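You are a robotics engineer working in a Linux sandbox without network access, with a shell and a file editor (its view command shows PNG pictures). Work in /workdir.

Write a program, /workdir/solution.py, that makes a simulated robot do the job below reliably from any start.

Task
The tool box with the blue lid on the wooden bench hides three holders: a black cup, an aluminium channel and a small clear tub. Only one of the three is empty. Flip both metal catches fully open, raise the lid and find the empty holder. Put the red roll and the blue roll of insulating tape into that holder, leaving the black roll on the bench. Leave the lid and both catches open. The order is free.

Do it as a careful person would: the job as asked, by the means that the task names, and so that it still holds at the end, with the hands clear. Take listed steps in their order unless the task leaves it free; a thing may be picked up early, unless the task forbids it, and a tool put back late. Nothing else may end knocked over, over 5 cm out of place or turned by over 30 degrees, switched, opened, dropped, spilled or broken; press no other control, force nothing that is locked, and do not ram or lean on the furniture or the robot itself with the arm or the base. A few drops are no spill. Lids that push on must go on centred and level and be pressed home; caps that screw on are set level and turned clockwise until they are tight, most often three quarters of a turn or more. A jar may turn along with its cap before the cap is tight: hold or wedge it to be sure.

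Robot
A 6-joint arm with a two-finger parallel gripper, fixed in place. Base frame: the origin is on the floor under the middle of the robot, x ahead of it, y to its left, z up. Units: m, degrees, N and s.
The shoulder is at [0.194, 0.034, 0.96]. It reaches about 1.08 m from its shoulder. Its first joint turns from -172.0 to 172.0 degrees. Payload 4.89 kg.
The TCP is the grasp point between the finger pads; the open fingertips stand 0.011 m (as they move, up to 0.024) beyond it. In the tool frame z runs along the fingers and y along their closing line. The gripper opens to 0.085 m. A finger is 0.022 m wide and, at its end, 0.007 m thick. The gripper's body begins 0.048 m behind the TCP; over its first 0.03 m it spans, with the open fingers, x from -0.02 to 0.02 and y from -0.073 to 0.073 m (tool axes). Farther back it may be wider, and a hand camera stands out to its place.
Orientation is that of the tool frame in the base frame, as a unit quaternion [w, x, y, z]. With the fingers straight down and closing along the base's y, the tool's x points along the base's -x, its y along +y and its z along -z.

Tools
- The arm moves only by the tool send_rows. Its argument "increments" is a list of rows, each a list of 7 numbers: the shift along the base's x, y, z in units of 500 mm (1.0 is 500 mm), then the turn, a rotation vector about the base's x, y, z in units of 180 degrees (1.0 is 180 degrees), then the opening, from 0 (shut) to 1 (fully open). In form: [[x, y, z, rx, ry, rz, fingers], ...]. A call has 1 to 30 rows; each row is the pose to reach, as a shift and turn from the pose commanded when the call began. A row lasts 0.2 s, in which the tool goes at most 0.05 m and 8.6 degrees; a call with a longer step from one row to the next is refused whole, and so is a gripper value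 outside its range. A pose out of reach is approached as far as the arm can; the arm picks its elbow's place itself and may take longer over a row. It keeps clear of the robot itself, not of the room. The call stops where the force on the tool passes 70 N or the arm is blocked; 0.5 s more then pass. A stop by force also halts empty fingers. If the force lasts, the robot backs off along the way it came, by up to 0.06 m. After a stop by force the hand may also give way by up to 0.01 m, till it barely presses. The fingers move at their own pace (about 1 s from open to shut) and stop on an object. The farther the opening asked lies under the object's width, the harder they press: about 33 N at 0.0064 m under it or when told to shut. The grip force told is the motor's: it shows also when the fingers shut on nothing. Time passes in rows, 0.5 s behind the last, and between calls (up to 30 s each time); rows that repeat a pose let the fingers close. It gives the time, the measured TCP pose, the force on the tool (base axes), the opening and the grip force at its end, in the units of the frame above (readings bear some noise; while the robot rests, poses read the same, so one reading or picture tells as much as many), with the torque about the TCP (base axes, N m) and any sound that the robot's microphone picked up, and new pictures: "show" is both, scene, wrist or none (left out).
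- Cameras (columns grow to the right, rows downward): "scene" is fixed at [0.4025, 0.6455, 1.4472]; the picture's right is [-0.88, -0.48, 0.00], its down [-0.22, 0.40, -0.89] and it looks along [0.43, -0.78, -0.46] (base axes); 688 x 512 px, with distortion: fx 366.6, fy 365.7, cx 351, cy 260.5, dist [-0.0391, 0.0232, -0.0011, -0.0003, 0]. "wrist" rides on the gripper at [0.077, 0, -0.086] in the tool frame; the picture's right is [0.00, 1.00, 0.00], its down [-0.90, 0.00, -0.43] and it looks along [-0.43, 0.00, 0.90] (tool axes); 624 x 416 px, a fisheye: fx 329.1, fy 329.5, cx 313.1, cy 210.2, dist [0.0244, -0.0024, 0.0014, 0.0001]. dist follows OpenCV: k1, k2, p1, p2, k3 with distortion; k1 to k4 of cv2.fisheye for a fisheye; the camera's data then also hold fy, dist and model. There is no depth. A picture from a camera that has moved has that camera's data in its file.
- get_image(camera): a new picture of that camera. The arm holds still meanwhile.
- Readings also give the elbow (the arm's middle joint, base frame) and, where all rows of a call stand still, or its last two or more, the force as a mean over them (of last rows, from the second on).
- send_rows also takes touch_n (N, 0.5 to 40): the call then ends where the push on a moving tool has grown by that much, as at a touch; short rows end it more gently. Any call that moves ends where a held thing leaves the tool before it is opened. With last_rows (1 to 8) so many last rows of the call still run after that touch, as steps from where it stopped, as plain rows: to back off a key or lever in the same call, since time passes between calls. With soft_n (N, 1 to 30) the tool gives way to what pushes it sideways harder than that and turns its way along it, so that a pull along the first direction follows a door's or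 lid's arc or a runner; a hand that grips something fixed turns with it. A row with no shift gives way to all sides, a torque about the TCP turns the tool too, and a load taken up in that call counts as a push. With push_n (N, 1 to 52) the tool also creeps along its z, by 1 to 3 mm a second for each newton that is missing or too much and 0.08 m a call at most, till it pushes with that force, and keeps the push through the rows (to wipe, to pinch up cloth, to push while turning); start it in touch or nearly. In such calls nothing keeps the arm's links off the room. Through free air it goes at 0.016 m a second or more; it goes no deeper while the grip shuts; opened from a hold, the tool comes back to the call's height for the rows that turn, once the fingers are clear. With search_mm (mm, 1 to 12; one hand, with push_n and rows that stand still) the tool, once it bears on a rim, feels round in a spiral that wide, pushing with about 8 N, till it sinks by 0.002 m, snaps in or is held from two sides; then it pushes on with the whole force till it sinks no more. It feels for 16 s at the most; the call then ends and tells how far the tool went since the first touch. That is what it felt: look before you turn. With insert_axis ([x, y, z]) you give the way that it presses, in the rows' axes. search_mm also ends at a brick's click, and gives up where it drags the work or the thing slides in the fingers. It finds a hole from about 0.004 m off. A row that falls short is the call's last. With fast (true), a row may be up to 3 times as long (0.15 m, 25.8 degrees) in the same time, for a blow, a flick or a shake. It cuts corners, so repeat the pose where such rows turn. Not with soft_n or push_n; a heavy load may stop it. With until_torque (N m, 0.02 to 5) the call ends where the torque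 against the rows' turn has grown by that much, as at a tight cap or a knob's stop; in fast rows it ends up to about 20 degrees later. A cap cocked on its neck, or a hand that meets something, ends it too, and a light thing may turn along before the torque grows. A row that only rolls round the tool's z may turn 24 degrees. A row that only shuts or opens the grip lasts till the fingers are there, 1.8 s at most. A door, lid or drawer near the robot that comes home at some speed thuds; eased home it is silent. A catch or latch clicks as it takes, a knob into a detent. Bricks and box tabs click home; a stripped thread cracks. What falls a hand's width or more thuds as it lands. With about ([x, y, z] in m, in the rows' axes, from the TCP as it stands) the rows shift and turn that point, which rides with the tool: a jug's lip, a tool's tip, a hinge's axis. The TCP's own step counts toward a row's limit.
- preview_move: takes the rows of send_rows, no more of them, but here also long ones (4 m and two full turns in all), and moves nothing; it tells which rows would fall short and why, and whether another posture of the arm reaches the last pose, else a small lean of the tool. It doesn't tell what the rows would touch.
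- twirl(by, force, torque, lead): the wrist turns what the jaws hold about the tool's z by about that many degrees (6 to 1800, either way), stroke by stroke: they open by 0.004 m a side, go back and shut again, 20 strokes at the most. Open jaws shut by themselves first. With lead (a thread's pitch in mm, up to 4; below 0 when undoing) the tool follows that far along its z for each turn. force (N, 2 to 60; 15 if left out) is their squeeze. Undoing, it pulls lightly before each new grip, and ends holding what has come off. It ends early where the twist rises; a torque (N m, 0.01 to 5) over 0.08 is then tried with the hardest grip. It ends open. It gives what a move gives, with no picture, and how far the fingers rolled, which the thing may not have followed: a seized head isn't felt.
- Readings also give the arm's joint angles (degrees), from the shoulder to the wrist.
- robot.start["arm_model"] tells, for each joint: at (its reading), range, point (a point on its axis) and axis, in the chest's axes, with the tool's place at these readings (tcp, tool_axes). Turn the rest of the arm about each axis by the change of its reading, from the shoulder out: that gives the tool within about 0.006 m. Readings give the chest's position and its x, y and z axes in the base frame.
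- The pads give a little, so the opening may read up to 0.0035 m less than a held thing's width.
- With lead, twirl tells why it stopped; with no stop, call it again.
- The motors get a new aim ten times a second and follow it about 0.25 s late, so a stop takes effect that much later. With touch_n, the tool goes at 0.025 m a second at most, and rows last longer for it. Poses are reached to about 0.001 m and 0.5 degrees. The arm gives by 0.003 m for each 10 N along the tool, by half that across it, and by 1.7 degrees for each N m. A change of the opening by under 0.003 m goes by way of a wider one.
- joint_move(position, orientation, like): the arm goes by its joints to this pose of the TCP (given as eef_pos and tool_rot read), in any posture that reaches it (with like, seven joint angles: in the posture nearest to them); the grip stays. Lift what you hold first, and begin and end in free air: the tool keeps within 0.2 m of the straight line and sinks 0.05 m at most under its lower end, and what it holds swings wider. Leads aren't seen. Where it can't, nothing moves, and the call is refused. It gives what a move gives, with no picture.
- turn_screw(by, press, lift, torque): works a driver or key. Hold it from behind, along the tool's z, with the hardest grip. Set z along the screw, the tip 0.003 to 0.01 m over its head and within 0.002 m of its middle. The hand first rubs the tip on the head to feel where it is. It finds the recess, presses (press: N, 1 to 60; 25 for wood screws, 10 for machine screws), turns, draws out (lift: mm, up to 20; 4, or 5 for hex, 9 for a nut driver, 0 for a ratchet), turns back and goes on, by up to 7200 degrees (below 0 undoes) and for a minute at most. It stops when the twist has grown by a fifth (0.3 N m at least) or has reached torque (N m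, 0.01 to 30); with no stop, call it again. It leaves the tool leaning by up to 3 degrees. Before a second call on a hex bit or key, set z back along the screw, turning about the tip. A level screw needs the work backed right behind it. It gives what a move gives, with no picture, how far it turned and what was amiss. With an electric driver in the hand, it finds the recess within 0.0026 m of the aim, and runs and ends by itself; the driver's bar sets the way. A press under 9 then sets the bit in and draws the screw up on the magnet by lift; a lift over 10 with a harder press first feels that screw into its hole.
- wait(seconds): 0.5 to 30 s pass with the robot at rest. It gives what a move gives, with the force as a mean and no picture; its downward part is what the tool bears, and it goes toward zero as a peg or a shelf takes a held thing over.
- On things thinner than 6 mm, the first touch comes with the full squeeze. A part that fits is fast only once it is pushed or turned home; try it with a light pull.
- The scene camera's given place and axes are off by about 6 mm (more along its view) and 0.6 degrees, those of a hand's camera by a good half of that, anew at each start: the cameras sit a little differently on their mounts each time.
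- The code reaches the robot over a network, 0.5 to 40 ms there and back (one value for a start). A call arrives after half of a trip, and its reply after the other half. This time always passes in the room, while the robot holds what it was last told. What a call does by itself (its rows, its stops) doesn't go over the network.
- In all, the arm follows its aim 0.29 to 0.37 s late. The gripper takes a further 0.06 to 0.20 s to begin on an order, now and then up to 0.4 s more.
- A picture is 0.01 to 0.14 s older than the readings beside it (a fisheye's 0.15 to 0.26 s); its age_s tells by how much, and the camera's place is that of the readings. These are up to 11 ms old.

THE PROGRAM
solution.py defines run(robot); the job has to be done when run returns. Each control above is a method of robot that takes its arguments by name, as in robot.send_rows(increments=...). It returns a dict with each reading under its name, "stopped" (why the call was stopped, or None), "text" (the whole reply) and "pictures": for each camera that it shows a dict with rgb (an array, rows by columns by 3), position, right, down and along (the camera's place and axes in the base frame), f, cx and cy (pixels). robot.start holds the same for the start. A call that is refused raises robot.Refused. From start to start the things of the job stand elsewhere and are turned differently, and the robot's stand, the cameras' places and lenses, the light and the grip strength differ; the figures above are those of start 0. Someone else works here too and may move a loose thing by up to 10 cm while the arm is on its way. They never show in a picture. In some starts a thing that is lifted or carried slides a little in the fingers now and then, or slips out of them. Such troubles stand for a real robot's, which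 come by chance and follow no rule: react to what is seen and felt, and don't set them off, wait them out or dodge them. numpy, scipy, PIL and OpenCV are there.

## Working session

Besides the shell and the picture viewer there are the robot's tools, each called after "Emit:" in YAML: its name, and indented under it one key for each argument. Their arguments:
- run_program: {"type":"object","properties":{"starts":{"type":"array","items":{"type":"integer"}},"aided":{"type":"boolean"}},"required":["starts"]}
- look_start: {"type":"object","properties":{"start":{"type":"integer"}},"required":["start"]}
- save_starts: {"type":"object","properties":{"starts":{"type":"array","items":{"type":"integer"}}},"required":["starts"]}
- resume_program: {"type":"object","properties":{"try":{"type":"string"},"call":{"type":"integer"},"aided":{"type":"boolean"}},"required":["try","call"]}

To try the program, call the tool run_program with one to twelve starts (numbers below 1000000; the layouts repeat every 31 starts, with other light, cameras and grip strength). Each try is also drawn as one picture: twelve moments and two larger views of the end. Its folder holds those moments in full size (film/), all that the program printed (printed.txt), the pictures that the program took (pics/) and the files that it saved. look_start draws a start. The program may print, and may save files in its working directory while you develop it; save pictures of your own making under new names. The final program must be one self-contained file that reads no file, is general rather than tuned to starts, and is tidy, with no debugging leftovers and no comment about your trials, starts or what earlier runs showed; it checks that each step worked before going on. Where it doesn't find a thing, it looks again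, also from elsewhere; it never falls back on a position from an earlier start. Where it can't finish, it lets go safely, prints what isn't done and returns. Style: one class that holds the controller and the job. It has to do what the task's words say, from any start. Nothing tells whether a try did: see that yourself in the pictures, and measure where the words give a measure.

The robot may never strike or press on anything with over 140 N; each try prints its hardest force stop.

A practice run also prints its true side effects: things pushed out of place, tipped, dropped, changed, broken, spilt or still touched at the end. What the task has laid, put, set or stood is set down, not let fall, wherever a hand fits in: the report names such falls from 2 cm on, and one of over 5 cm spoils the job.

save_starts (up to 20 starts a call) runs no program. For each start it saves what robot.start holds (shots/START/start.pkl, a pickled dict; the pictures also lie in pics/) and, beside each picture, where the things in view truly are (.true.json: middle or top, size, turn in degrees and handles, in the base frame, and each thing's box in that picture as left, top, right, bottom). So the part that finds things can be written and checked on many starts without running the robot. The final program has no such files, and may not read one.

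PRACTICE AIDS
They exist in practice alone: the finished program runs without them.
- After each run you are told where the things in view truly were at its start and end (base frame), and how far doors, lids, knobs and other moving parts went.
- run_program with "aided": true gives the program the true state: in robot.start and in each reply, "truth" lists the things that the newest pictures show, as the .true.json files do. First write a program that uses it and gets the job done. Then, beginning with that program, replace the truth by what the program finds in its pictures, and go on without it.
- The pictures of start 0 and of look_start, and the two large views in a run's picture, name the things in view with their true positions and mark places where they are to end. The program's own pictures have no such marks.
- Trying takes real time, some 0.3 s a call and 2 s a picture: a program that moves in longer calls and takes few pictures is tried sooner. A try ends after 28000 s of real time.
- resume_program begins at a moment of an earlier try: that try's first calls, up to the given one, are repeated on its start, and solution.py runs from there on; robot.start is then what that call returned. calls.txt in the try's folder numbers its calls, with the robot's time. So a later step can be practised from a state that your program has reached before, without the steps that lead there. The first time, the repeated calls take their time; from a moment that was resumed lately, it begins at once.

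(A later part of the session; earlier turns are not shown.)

View /workdir/v/scene0.png

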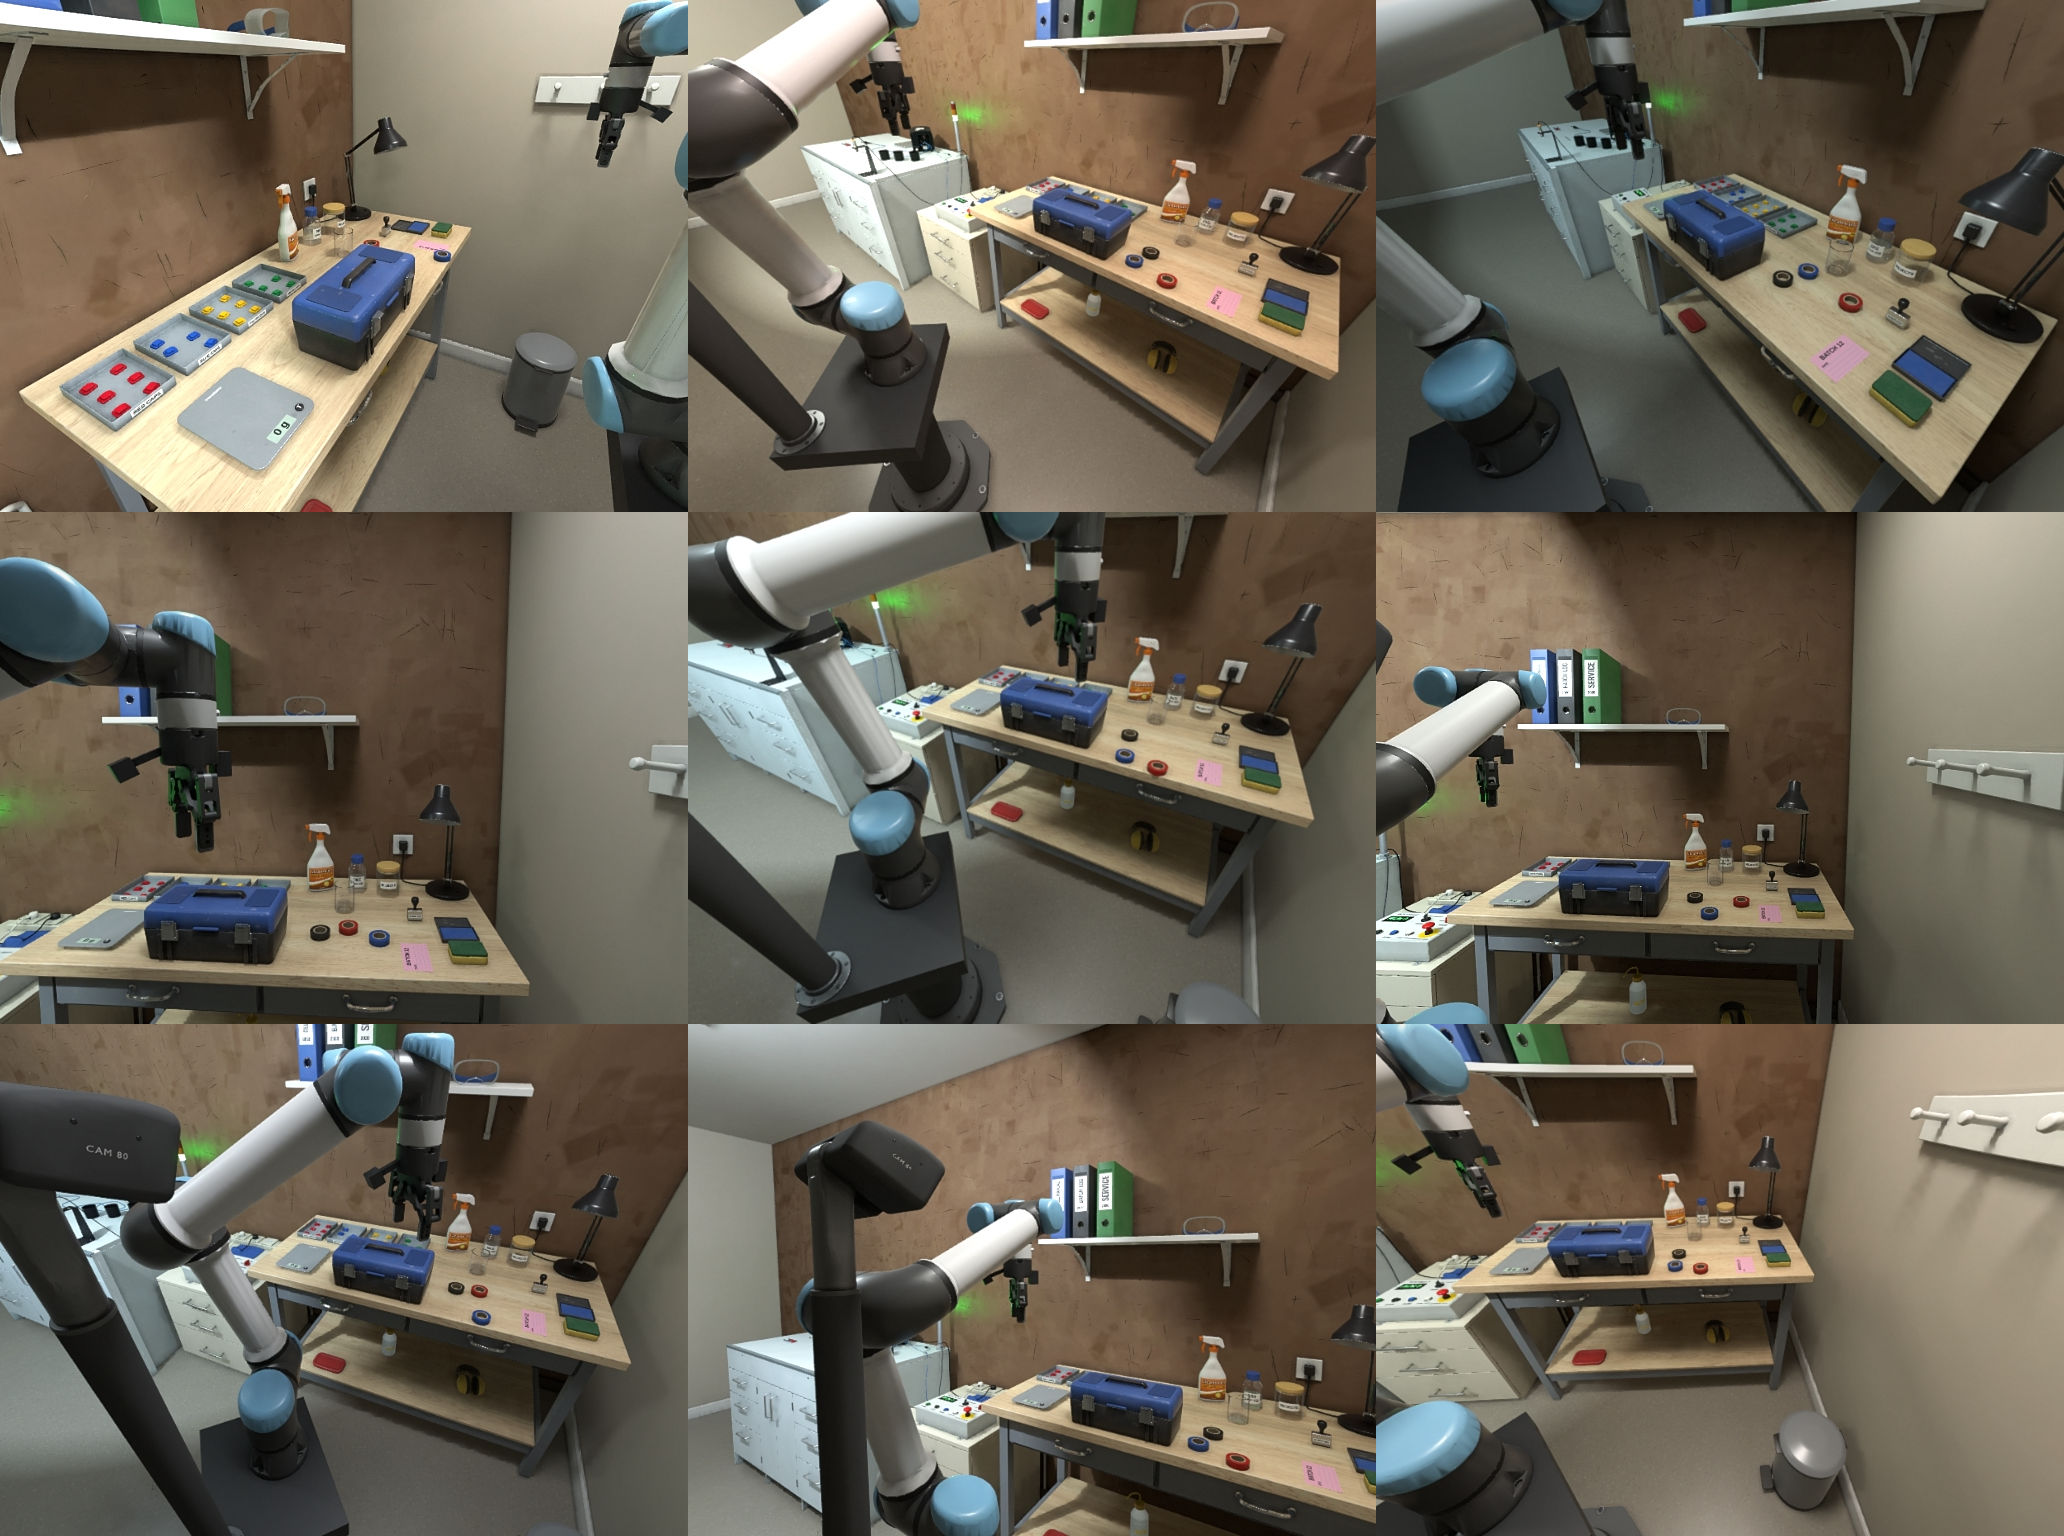

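View /workdir/v/scene1.png

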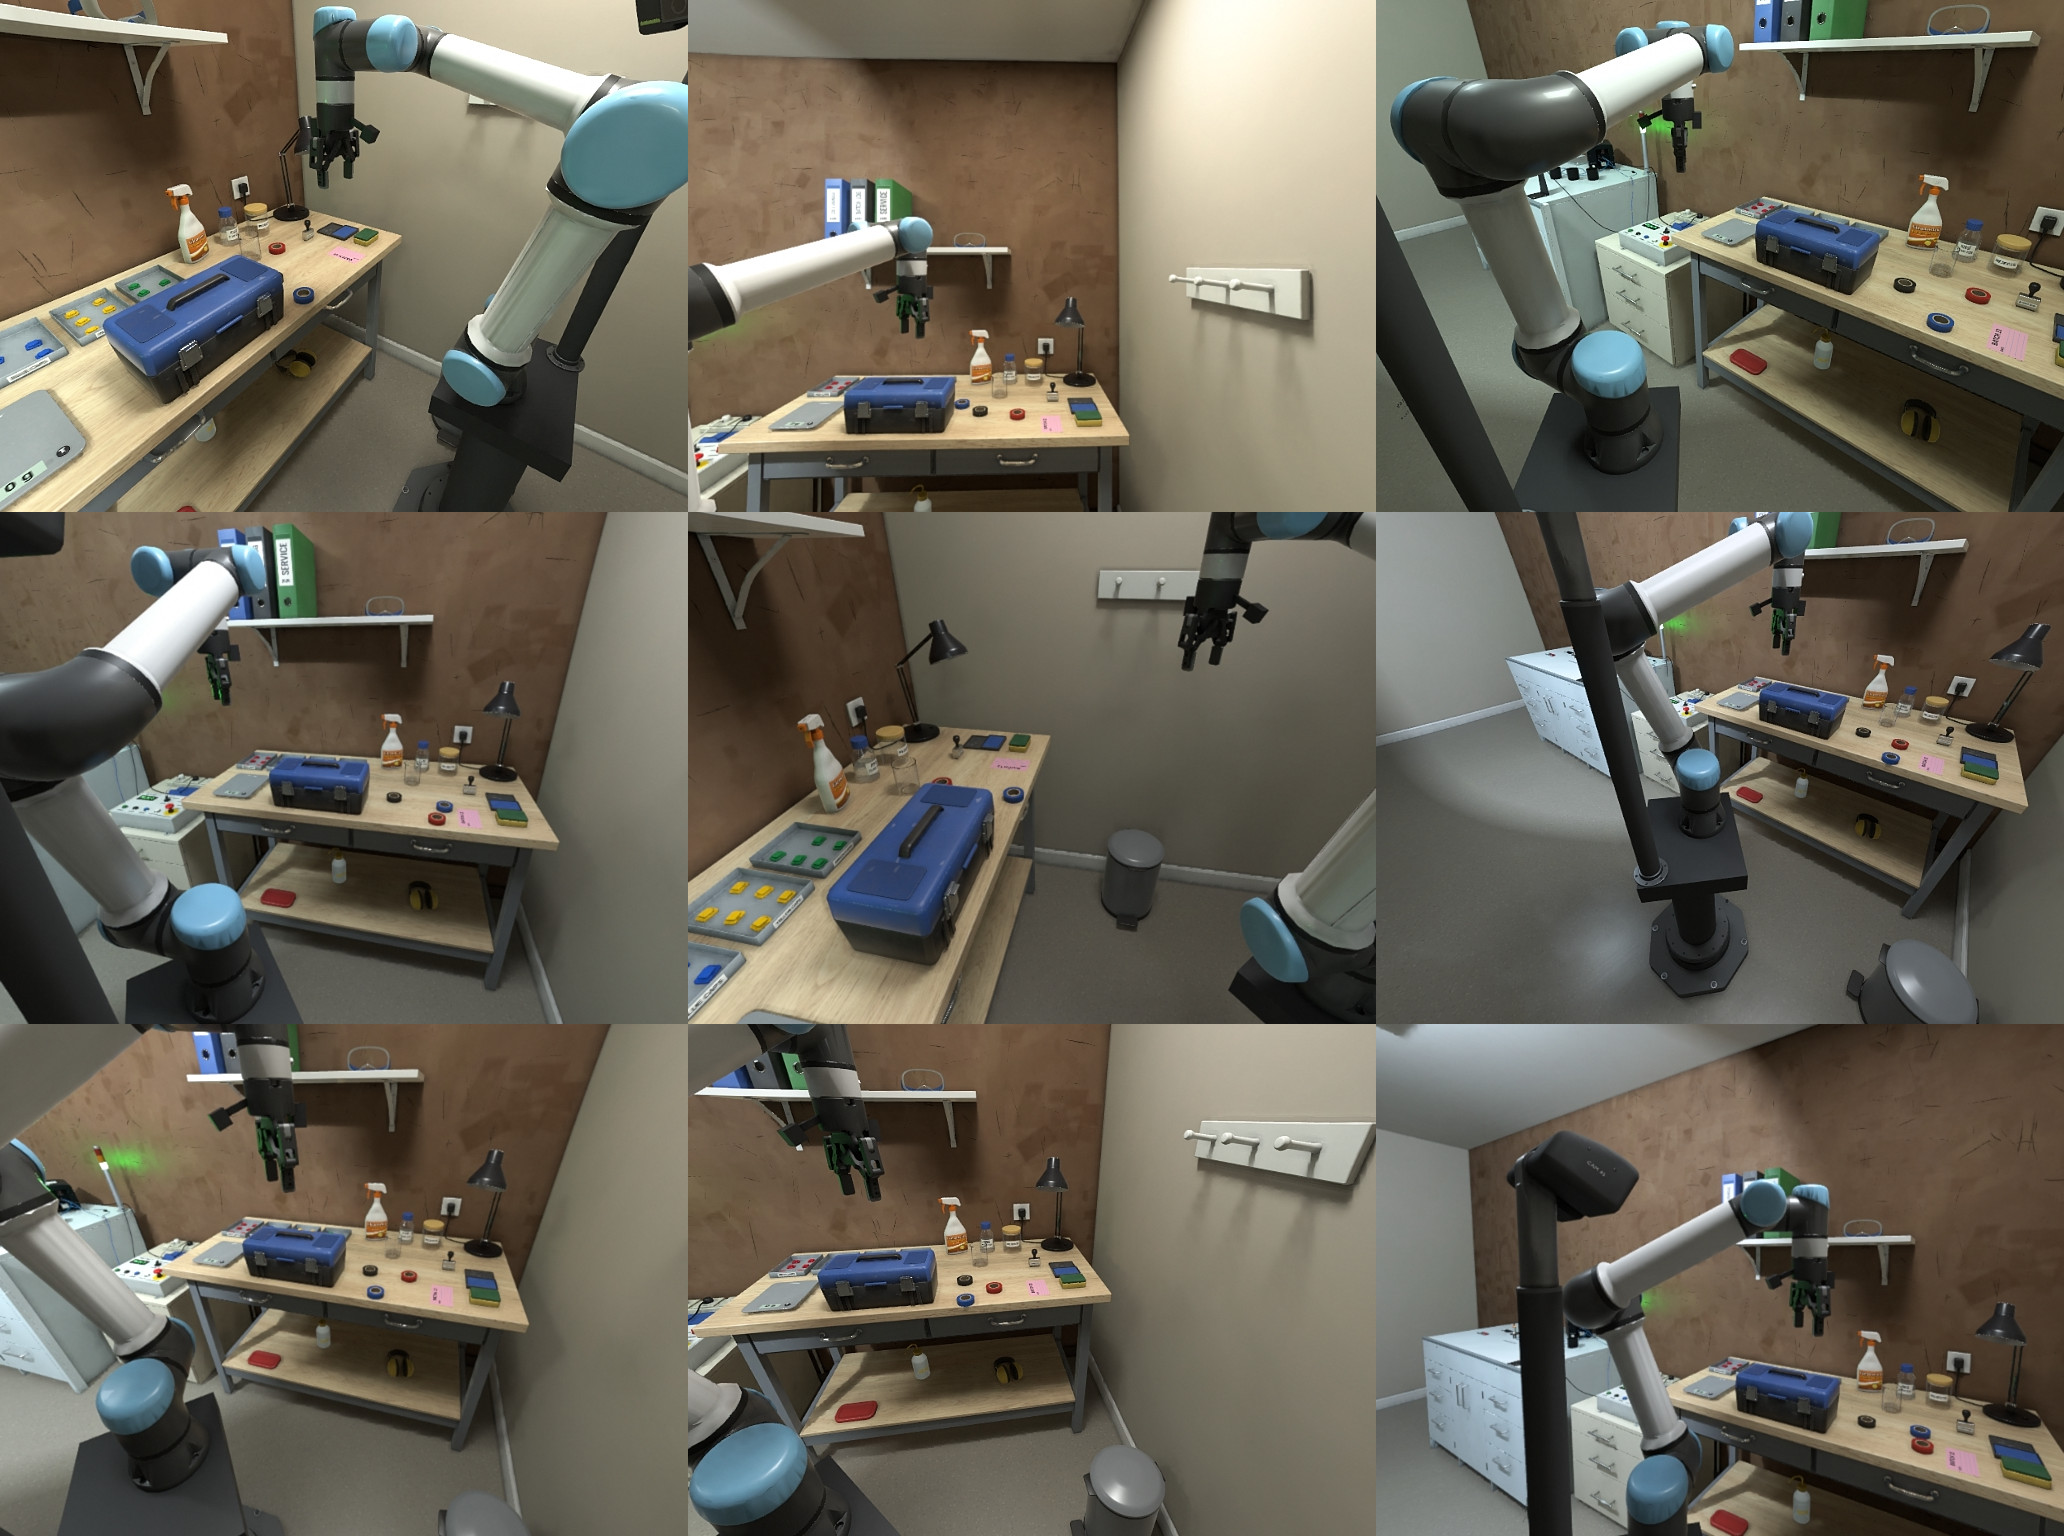

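View /workdir/v/wrist0.png

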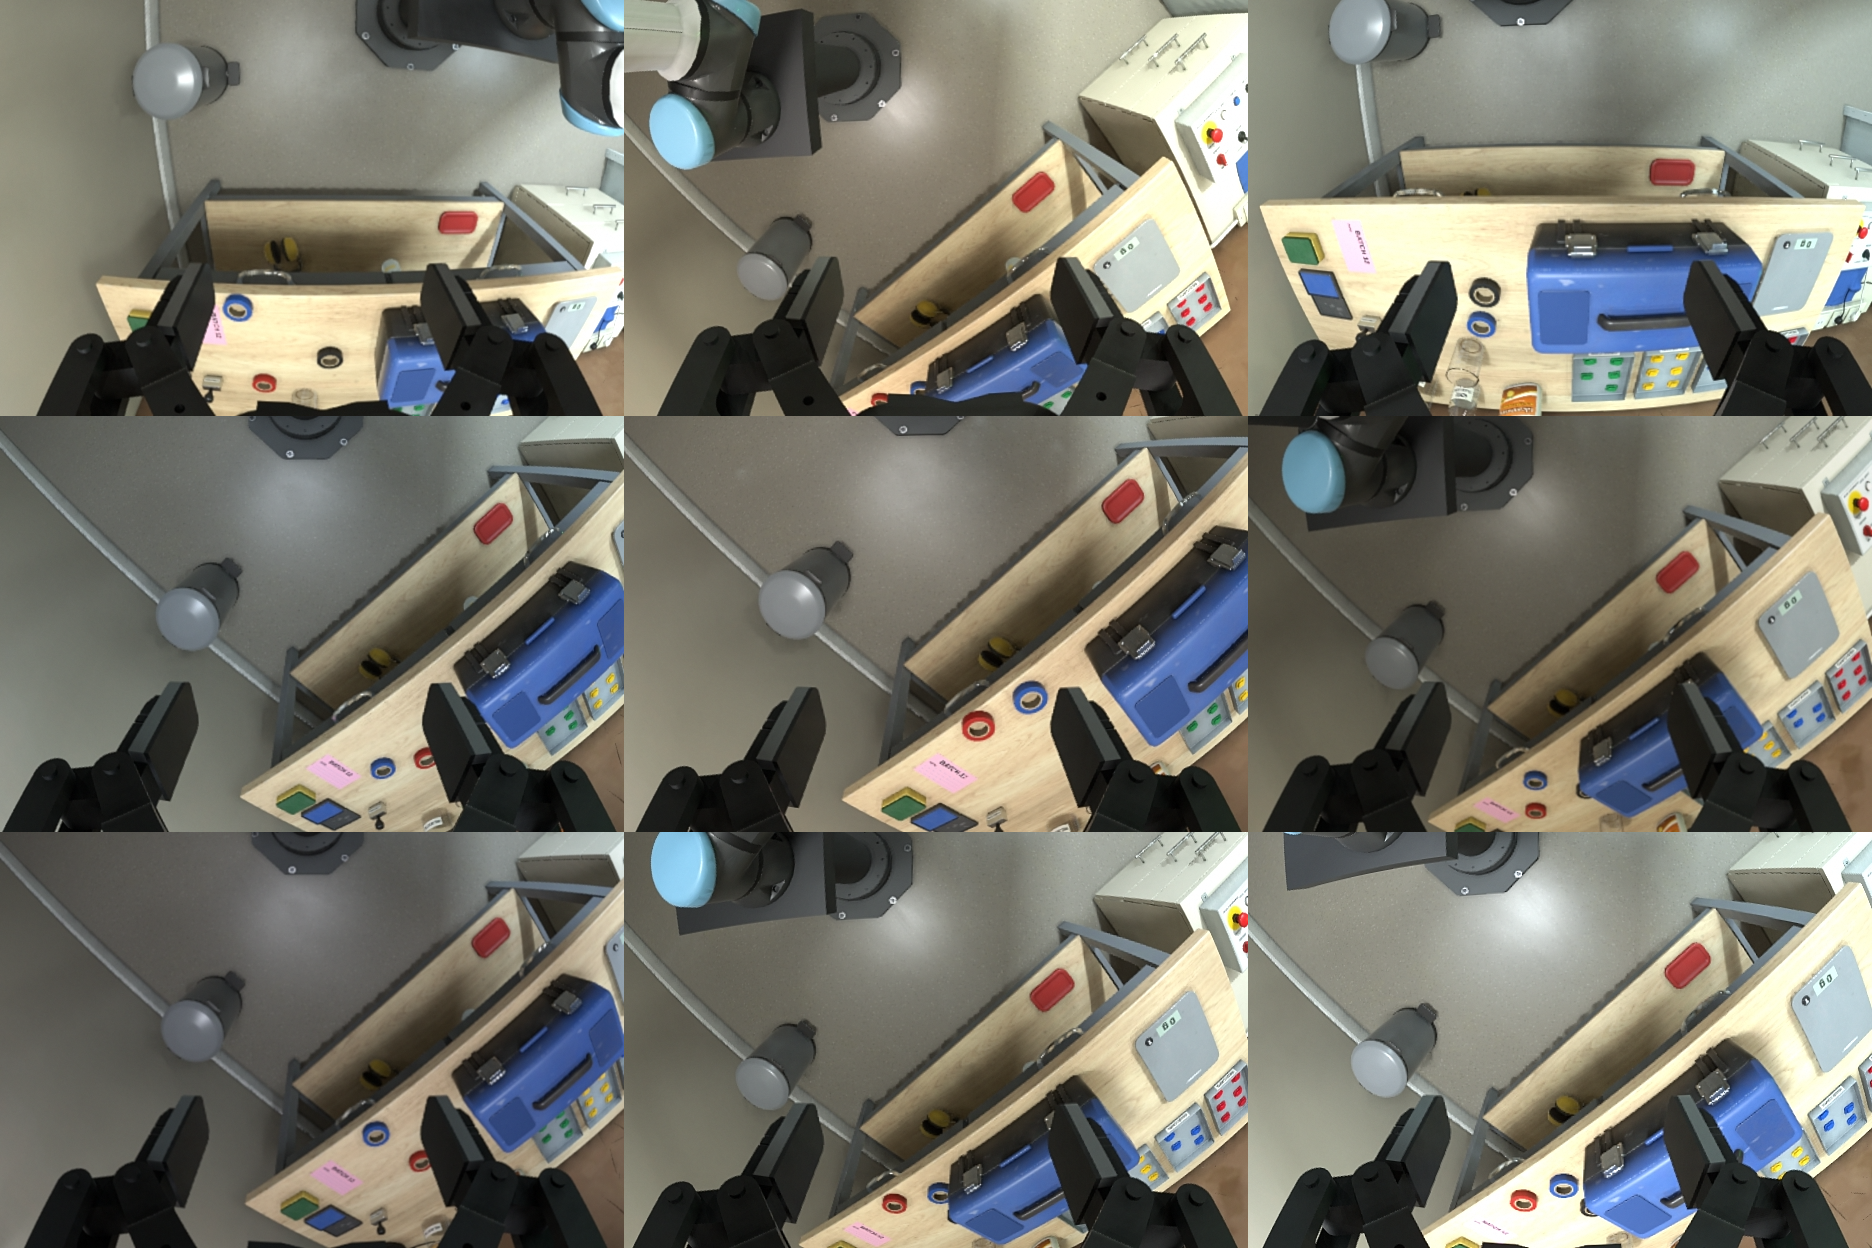

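```bash
cd /workdir; mkdir -p dev; cat > dev/base.py <<'E'
import numpy as np, cv2, pickle
from scipy.spatial.transform import Rotation as Rot
UP=np.array([0,0,1.])
def unit(v):
    v=np.asarray(v,float); return v/np.linalg.norm(v)
def frame(z,y):
    z=unit(z); y=np.asarray(y,float); y=unit(y-z*(y@z)); return np.column_stack([np.cross(y,z),y,z])
class Dev:
    def __init__(s,robot):
        s.r=robot; s.take(robot.start); s.grip=min(1,s.gap/0.085); s.n=0
    def take(s,rep):
        s.rep=rep; s.p=np.array(rep['eef_pos']); q=rep['tool_rot']
        s.R=Rot.from_quat([q[1],q[2],q[3],q[0]]).as_matrix(); s.gap=rep['finger_gap']; s.F=np.array(rep['contact_force'])
        return rep
    def path(s,poses,grip=None,step=0.045,turn=8.0,show='none',log=False,**kw):
        if grip is not None: s.grip=grip
        pts=[]; p,R=s.p,s.R
        for P,Q in poses:
            P=np.asarray(P,float); Q=R if Q is None else Q
            rv=Rot.from_matrix(Q@R.T).as_rotvec()
            n=max(1,int(np.ceil(max(np.linalg.norm(P-p)/step,np.degrees(np.linalg.norm(rv))/turn))))
            for i in range(1,n+1): pts.append((p+(P-p)*i/n,Rot.from_rotvec(rv*i/n).as_matrix()@R))
            p,R=P,Q
        while pts:
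            ch,pts=pts[:30],pts[30:]
            rows=[[*((P-s.p)/0.5),*(Rot.from_matrix(Q@s.R.T).as_rotvec()/np.pi),s.grip] for P,Q in ch]
            rows=[[float(x) for x in r] for r in rows]
            k=dict(kw)
            if not pts and show!='none': k['show']=show
            rep=s.take(s.r.send_rows(increments=rows,**k))
            if log or rep['stopped']: print('---',rep['text'])
            if rep['stopped']: break
        return rep
    def go(s,P,Q=None,**kw): return s.path([(P,Q)],**kw)
    def snap(s,cam='wrist',name=None):
        rep=s.r.get_image(camera=cam); pic=rep['pictures'][cam]
        if name: pickle.dump((pic,rep.get('truth')),open(name+'.pkl','wb'))
        return pic
    def truth_box(s):
        T={t['name']:t for t in s.r.start['truth']} if isinstance(s.r.start['truth'],list) else None
        l=T['tool box lid']; s.v=unit(l['axis']); s.u=np.cross(s.v,UP); s.o=np.array([*l['pivot'][:2],0])
    def B(s,u,v,z): return s.o+u*s.u+v*s.v+z*UP
    def T(s,tilt,roll=0):
        t=np.radians(tilt); R=frame(s.u*np.sin(t)-UP*np.cos(t),s.v)
        return R@Rot.from_euler('z',roll,degrees=True).as_matrix()
E
cat > dev/e1.py <<'E'
def run(robot):
    print(robot.start.keys()); print(robot.start['truth'])
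    d=Dev(robot); d.truth_box()
    d.go(d.B(-0.12,0,1.22),d.T(-10),log=True); d.snap(name='a')
    d.go(d.B(-0.20,0,1.10),d.T(0),log=True); d.snap(name='b')
    d.go(d.B(-0.23,0.101,1.02),d.T(20),log=True); d.snap(name='c')
    d.go(d.B(-0.23,0.0,1.0),d.T(30),log=True); d.snap(name='d')
    d.go(d.B(-0.23,0.0,0.96),d.T(55),log=True); d.snap(name='e')
    d.go(d.B(-0.23,-0.101,0.96),d.T(55),log=True); d.snap(name='f')
    d.go(d.B(-0.23,-0.101,1.05),d.T(0),log=True)
    d.go(d.B(-0.20,-0.101,1.03),d.T(0,90),log=True); d.snap(name='g')
    d.go(d.B(-0.22,-0.15,0.98),d.T(0,90),log=True); d.snap(name='h')
    d.go(d.B(-0.20,-0.101,1.03),d.T(0,90),grip=0,log=True); d.snap(name='i'); d.snap('scene',name='j')
E
cat dev/base.py dev/e1.py > solution.py
```

```text
(no output)
```

Emit:
run_program:
  starts: [0]
  aided: true

```text
start 0: the program ran to its end; ended at 18 s after 20 calls; force stops 0; side effects: tool box lid is still touched; picture: runs/003_start0/film.png
truly, at the start (base frame, m): left tool box catch middle [0.673, 0.031, 0.951], turned to 0.0 degrees (shut 0.0, open 100.0); right tool box catch middle [0.673, -0.171, 0.951], turned to 0.0 degrees (shut 0.0, open 100.0); tool box lid middle [0.767, -0.07, 0.986], turned to -0.0 degrees (shut 0.0, open 105.0); insulating tape middle [0.683, -0.546, 0.859], turned 174.0 degrees; insulating tape middle [0.951, -0.514, 0.859], turned -129.0 degrees
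truly, at the end (base frame, m): left tool box catch middle [0.65, 0.021, 0.951], turned to 0.0 degrees (shut 0.0, open 100.0); right tool box catch middle [0.638, -0.18, 0.951], turned to 0.0 degrees (shut 0.0, open 100.0); tool box lid middle [0.739, -0.085, 0.986], turned to -0.0 degrees (shut 0.0, open 105.0); insulating tape middle [0.683, -0.546, 0.859], turned 174.0 degrees; insulating tape middle [0.951, -0.514, 0.859], turned -129.0 degrees; tool box middle [0.741, -0.085, 0.896], turned -93.0 degrees; green plastic cap middle [1.049, -0.135, 0.859], turned -77.0 degrees; green plastic cap middle [1.055, -0.072, 0.859], turned -98.0 degrees; left side bench drawer middle [0.853, 0.104, 0.728], slid to 0.0 (shut 0.0, open 0.415); lab beaker middle [1.015, -0.41, 0.897], turned -90.0 degrees
truly, parts that move: left tool box catch turns from 0 (shut) to 100 (open) degrees: 0 at the start, 0 to 0 on the way, 0 at the end; right tool box catch turns from 0 (shut) to 100 (open) degrees: 0 at the start, 0 to 0 on the way, 0 at the end; tool box lid turns from 0 (shut) to 105 (open) degrees: -0 at the start, -0 to -0 on the way, -0 at the end; bench scale tare button slides from 0 (shut) to 2 (open) mm: -0 at the start, -0 to -0 on the way, -0 at the end; left side bench drawer slides from 0 (shut) to 415 (open) mm: 0 at the start, 0 to 0 on the way, 0 at the end; right side bench drawer slides from 0 (shut) to 415 (open) mm: 0 at the start, 0 to 0 on the way, 0 at the end
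ap: 0.0851
finger_force: 0.1
joint angles: [-31.2, 15.0, 0.0, 137.8, 203.5, 65.4, -19.2]
elbow: [0.162, -0.0496, 1.3714]
joints allow a turn about the tool's z of: [190.0, -150.0]
chest position: [0.0001, -0.0, 0.96]
chest axes: [[1.0, 0.0, 0.0], [0.0, 1.0, 0.0], [0.0, 0.0, 1.0]]
--- clock: 10.4
eef_pos: [0.6316, -0.1719, 0.9604]
tool_rot: [0.46, -0.002, 0.888, 0.002]
contact_force: [-0.7, 0.0, 0.0]
torque: [0.0, 0.0, -0.03]
finger_gap: 0.0851
finger_force: 0.0
joint angles: [-43.9, 16.6, 0.0, 133.1, 195.1, 55.2, -29.2]
elbow: [0.1507, -0.0792, 1.3678]
joints allow a turn about the tool's z of: [200.0, -140.0]
chest position: [0.0001, -0.0, 0.96]
chest axes: [[1.0, -0.0001, 0.0], [0.0001, 1.0, 0.0], [0.0, 0.0, 1.0]]
--- clock: 12.6
eef_pos: [0.6312, -0.1711, 1.0495]
tool_rot: [0.003, 0.002, 1.0, -0.002]
contact_force: [-0.2, -0.5, -0.2]
torque: [-0.02, -0.01, -0.01]
finger_gap: 0.0851
finger_force: 0.0
joint angles: [-29.7, 13.1, 0.0, 89.1, 102.6, 90.0, -29.5]
elbow: [0.1489, -0.0434, 1.3768]
joints allow a turn about the tool's z of: [200.0, -140.0]
chest position: [0.0001, -0.0, 0.96]
chest axes: [[1.0, 0.0, 0.0], [0.0, 1.0, 0.0], [0.0, 0.0, 1.0]]
--- clock: 15.7
eef_pos: [0.6621, -0.1717, 1.03]
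tool_rot: [0.0, 0.708, 0.707, 0.0]
contact_force: [-0.7, -1.0, 0.4]
torque: [0.0, -0.03, 0.01]
finger_gap: 0.0851
finger_force: 0.1
joint angles: [-28.3, 17.9, 0.0, 85.8, 103.7, 90.0, 61.8]
elbow: [0.1773, -0.0562, 1.3666]
joints allow a turn about the tool's z of: [110.0, -230.0]
chest position: [0.0001, -0.0, 0.96]
chest axes: [[1.0, 0.0, 0.0], [0.0, 1.0, 0.0], [0.0, 0.0, 1.0]]
--- clock: 16.9
eef_pos: [0.6459, -0.219, 1.0024]
tool_rot: [0.025, 0.704, 0.709, 0.023]
contact_force: [11.3, 7.9, 39.6]
torque: [0.11, -1.35, 0.03]
finger_gap: 0.0847
finger_force: 0.1
joint angles: [-33.7, 17.2, 0.0, 91.9, 112.4, 88.0, 55.9]
elbow: [0.1679, -0.0626, 1.3639]
joints allow a turn about the tool's z of: [110.0, -230.0]
chest position: [-0.0004, 0.0004, 0.96]
chest axes: [[1.0, -0.0001, 0.0006], [0.0001, 1.0, -0.0005], [-0.0006, 0.0005, 1.0]]
--- clock: 18.0
eef_pos: [0.6568, -0.1732, 1.0096]
tool_rot: [-0.021, 0.71, 0.704, -0.021]
contact_force: [4.4, -1.2, 3.3]
torque: [0.04, 0.27, 0.02]
finger_gap: 0.0254
finger_force: 3.5
joint angles: [-28.0, 19.7, 0.0, 85.7, 102.3, 91.5, 62.5]
elbow: [0.1907, -0.0641, 1.3594]
joints allow a turn about the tool's z of: [110.0, -230.0]
chest position: [0.0001, -0.0, 0.96]
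chest axes: [[1.0, 0.0, 0.0], [0.0, 1.0, 0.0], [0.0, 0.0, 1.0]]
```

```bash
cd /workdir; ls runs/003_start0 runs/003_start0/pics; head -c 1500 runs/003_start0/printed.txt; cat > mont.py <<'E'
import sys
from PIL import Image
out=sys.argv[1]; cols=int(sys.argv[2]); sc=float(sys.argv[3]); fs=sys.argv[4:]
ims=[Image.open(f).convert('RGB') for f in fs]
ims=[im.resize((int(im.width*sc),int(im.height*sc)),Image.LANCZOS) for im in ims]
w=max(i.width for i in ims); h=max(i.height for i in ims)
M=Image.new('RGB',(w*cols,h*((len(ims)+cols-1)//cols)))
for i,im in enumerate(ims): M.paste(im,((i%cols)*w,(i//cols)*h))
M.save(out)
E
python3 mont.py v/m.png 2 1.5 $(ls runs/003_start0/pics/*wrist.png | sed -n 2,7p)
```

```text
runs/003_start0:
a.pkl
b.pkl
c.pkl
calls.txt
d.pkl
e.pkl
f.pkl
film
film.png
g.pkl
h.pkl
i.pkl
j.pkl
pics
printed.txt
solution.py

runs/003_start0/pics:
000_scene.json
000_scene.png
000_wrist.json
000_wrist.png
002_wrist.json
002_wrist.png
004_wrist.json
004_wrist.png
007_wrist.json
007_wrist.png
009_wrist.json
009_wrist.png
011_wrist.json
011_wrist.png
013_wrist.json
013_wrist.png
017_wrist.json
017_wrist.png
019_wrist.json
019_wrist.png
022_wrist.json
022_wrist.png
023_scene.json
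023_scene.png
dict_keys(['stopped', 'text', 'clock', 'eef_pos', 'tool_rot', 'contact_force', 'torque', 'finger_gap', 'finger_force', 'joint angles', 'elbow', 'chest position', 'chest axes', 'truth', 'pictures', 'arm_model'])
[{'name': 'left tool box catch', 'centre': [0.673, 0.031, 0.951], 'handles': [[0.667, 0.031, 0.969]], 'moves': 'turns', 'axis': [0.0, -1.0, 0.0], 'pivot': [0.679, 0.031, 0.923], 'now': 0.0, 'shut_open': [0.0, 100.0]}, {'name': 'right tool box catch', 'centre': [0.673, -0.171, 0.951], 'handles': [[0.666, -0.171, 0.969]], 'moves': 'turns', 'axis': [0.0, -1.0, 0.0], 'pivot': [0.678, -0.171, 0.923], 'now': 0.0, 'shut_open': [0.0, 100.0]}, {'name': 'tool box lid', 'centre': [0.767, -0.07, 0.986], 'handles': [[0.678, -0.07, 0.95]], 'moves': 'turns', 'axis': [0.0, 1.0, 0.0], 'pivot': [0.861, -0.07, 0.944], 'now': -0.0, 'shut_open': [0.0, 105.0]}, {'name': 'insulating tape', 'centre': [0.683, -0.546, 0.859], 'size': [0.062, 0.062, 0.019], 'yaw': 174.0, 'tilt': 0, 'foot_top_z': [0.85, 0.869]}, {'name': 'insulating tape', 'centre': [0.951, -0.514, 0.859], 'size': [0.062, 0.062, 0.019], 'yaw': -129.0, 'tilt': 0, 'foot_top_z': [0.85, 0.869]}]
--- clock: 3.3
eef_pos: [0.7393, -0.0704, 1.2194]
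tool_rot: [-0.088, 0.002, 0.996, -0.002]
contact_force: [0.2, 0.3, -0.2]
torque: [-0.02, 0.0, 0.01]
finger_gap: 0.0851
finger_force: 0.1
joint angles: [-16.2, 39.0, 0.0, 23.0, 52.4, 93.0, -15.8]
elbow: [0.3195, -0.0663, 1.2875]
joints allow a turn about the tool's z of: [190.0, -160.0]
chest p
```

View /workdir/v/m.png

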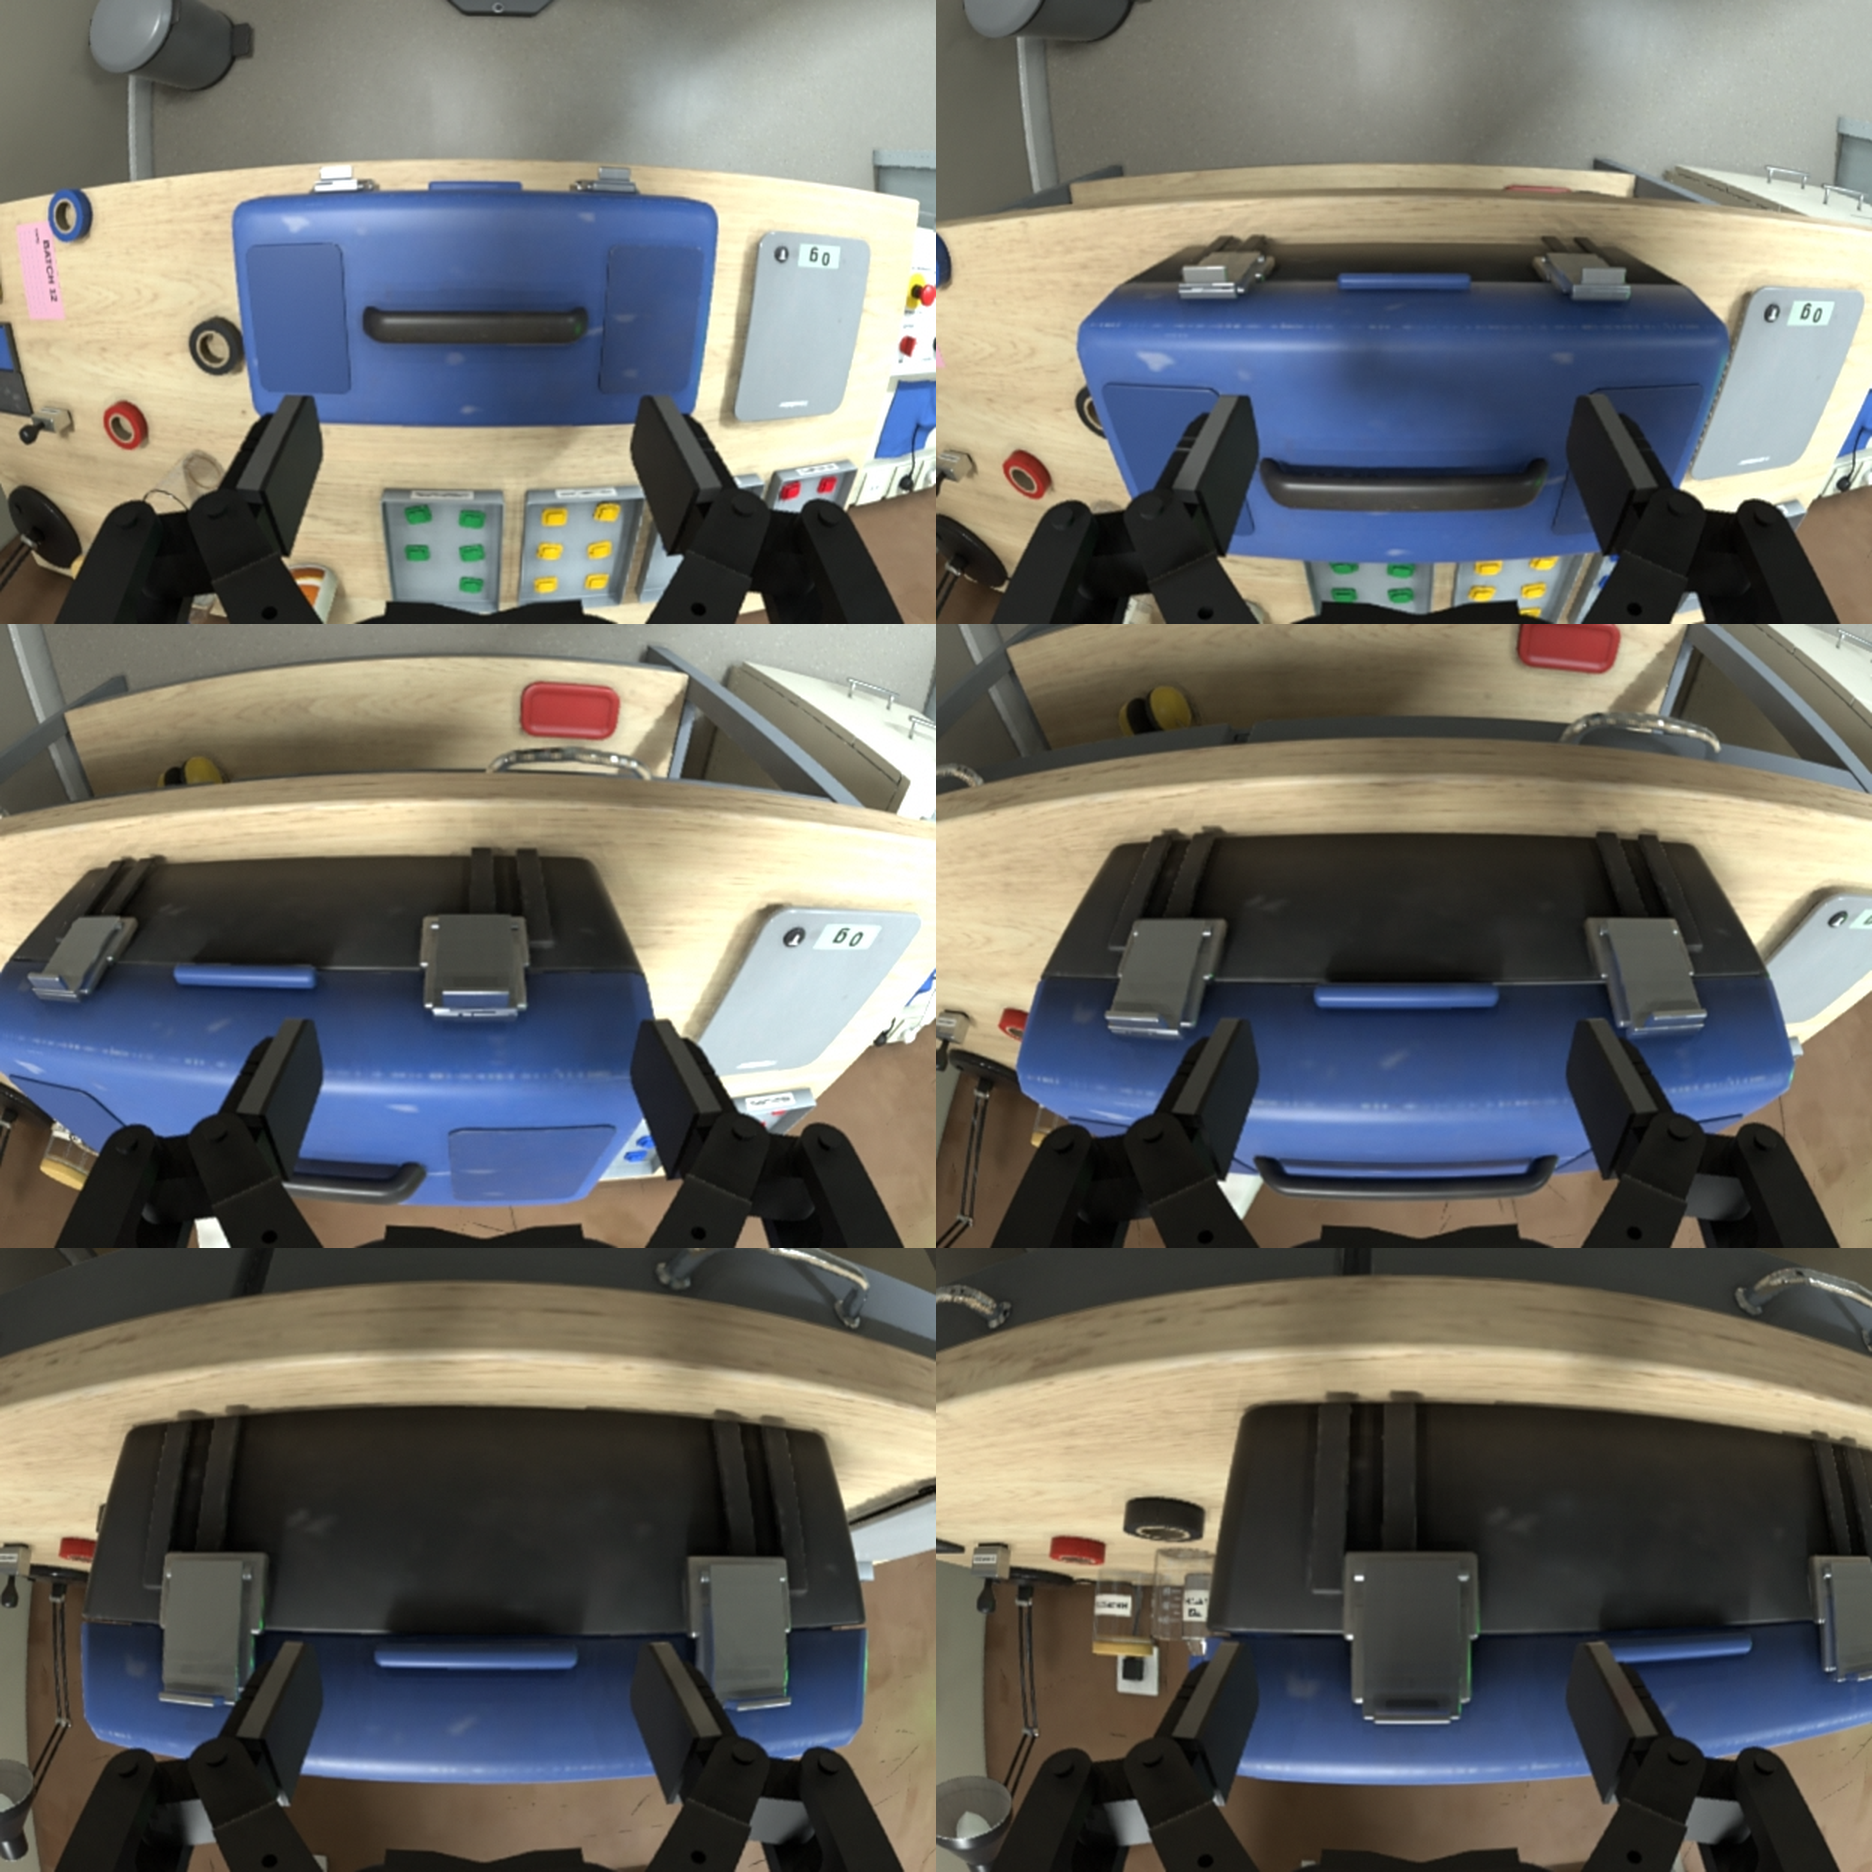

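```bash
cd /workdir; python3 mont.py v/m.png 2 1.5 runs/003_start0/pics/017_wrist.png runs/003_start0/pics/019_wrist.png runs/003_start0/pics/022_wrist.png runs/003_start0/pics/023_scene.png; cat runs/003_start0/calls.txt | cut -c1-150; cat runs/003_start0/pics/017_wrist.json
```

```text
1 3.3 s send_rows
2 3.3 s get_image
3 5.0 s send_rows
4 5.0 s get_image
5 6.3 s send_rows
6 6.3 s get_image
7 7.6 s send_rows
8 7.6 s get_image
9 9.1 s send_rows
10 9.1 s get_image
11 10.4 s send_rows
12 10.4 s get_image
13 12.6 s send_rows
14 15.7 s send_rows
15 15.7 s get_image
16 16.9 s send_rows
17 16.9 s get_image
18 18.0 s send_rows
19 18.0 s get_image
20 18.0 s get_image
{"position": [0.6628, -0.0952, 1.1167], "right": [1.0, -0.0017, 0.0017], "down": [-0.0023, -0.9027, 0.4301], "along": [0.0008, -0.4301, -0.9027], "f": 329.1, "cx": 313.1, "cy": 210.2, "fy": 329.5, "dist": [0.0244, -0.0024, 0.0014, 0.0001], "model": "fisheye", "age_s": 0.168}
```

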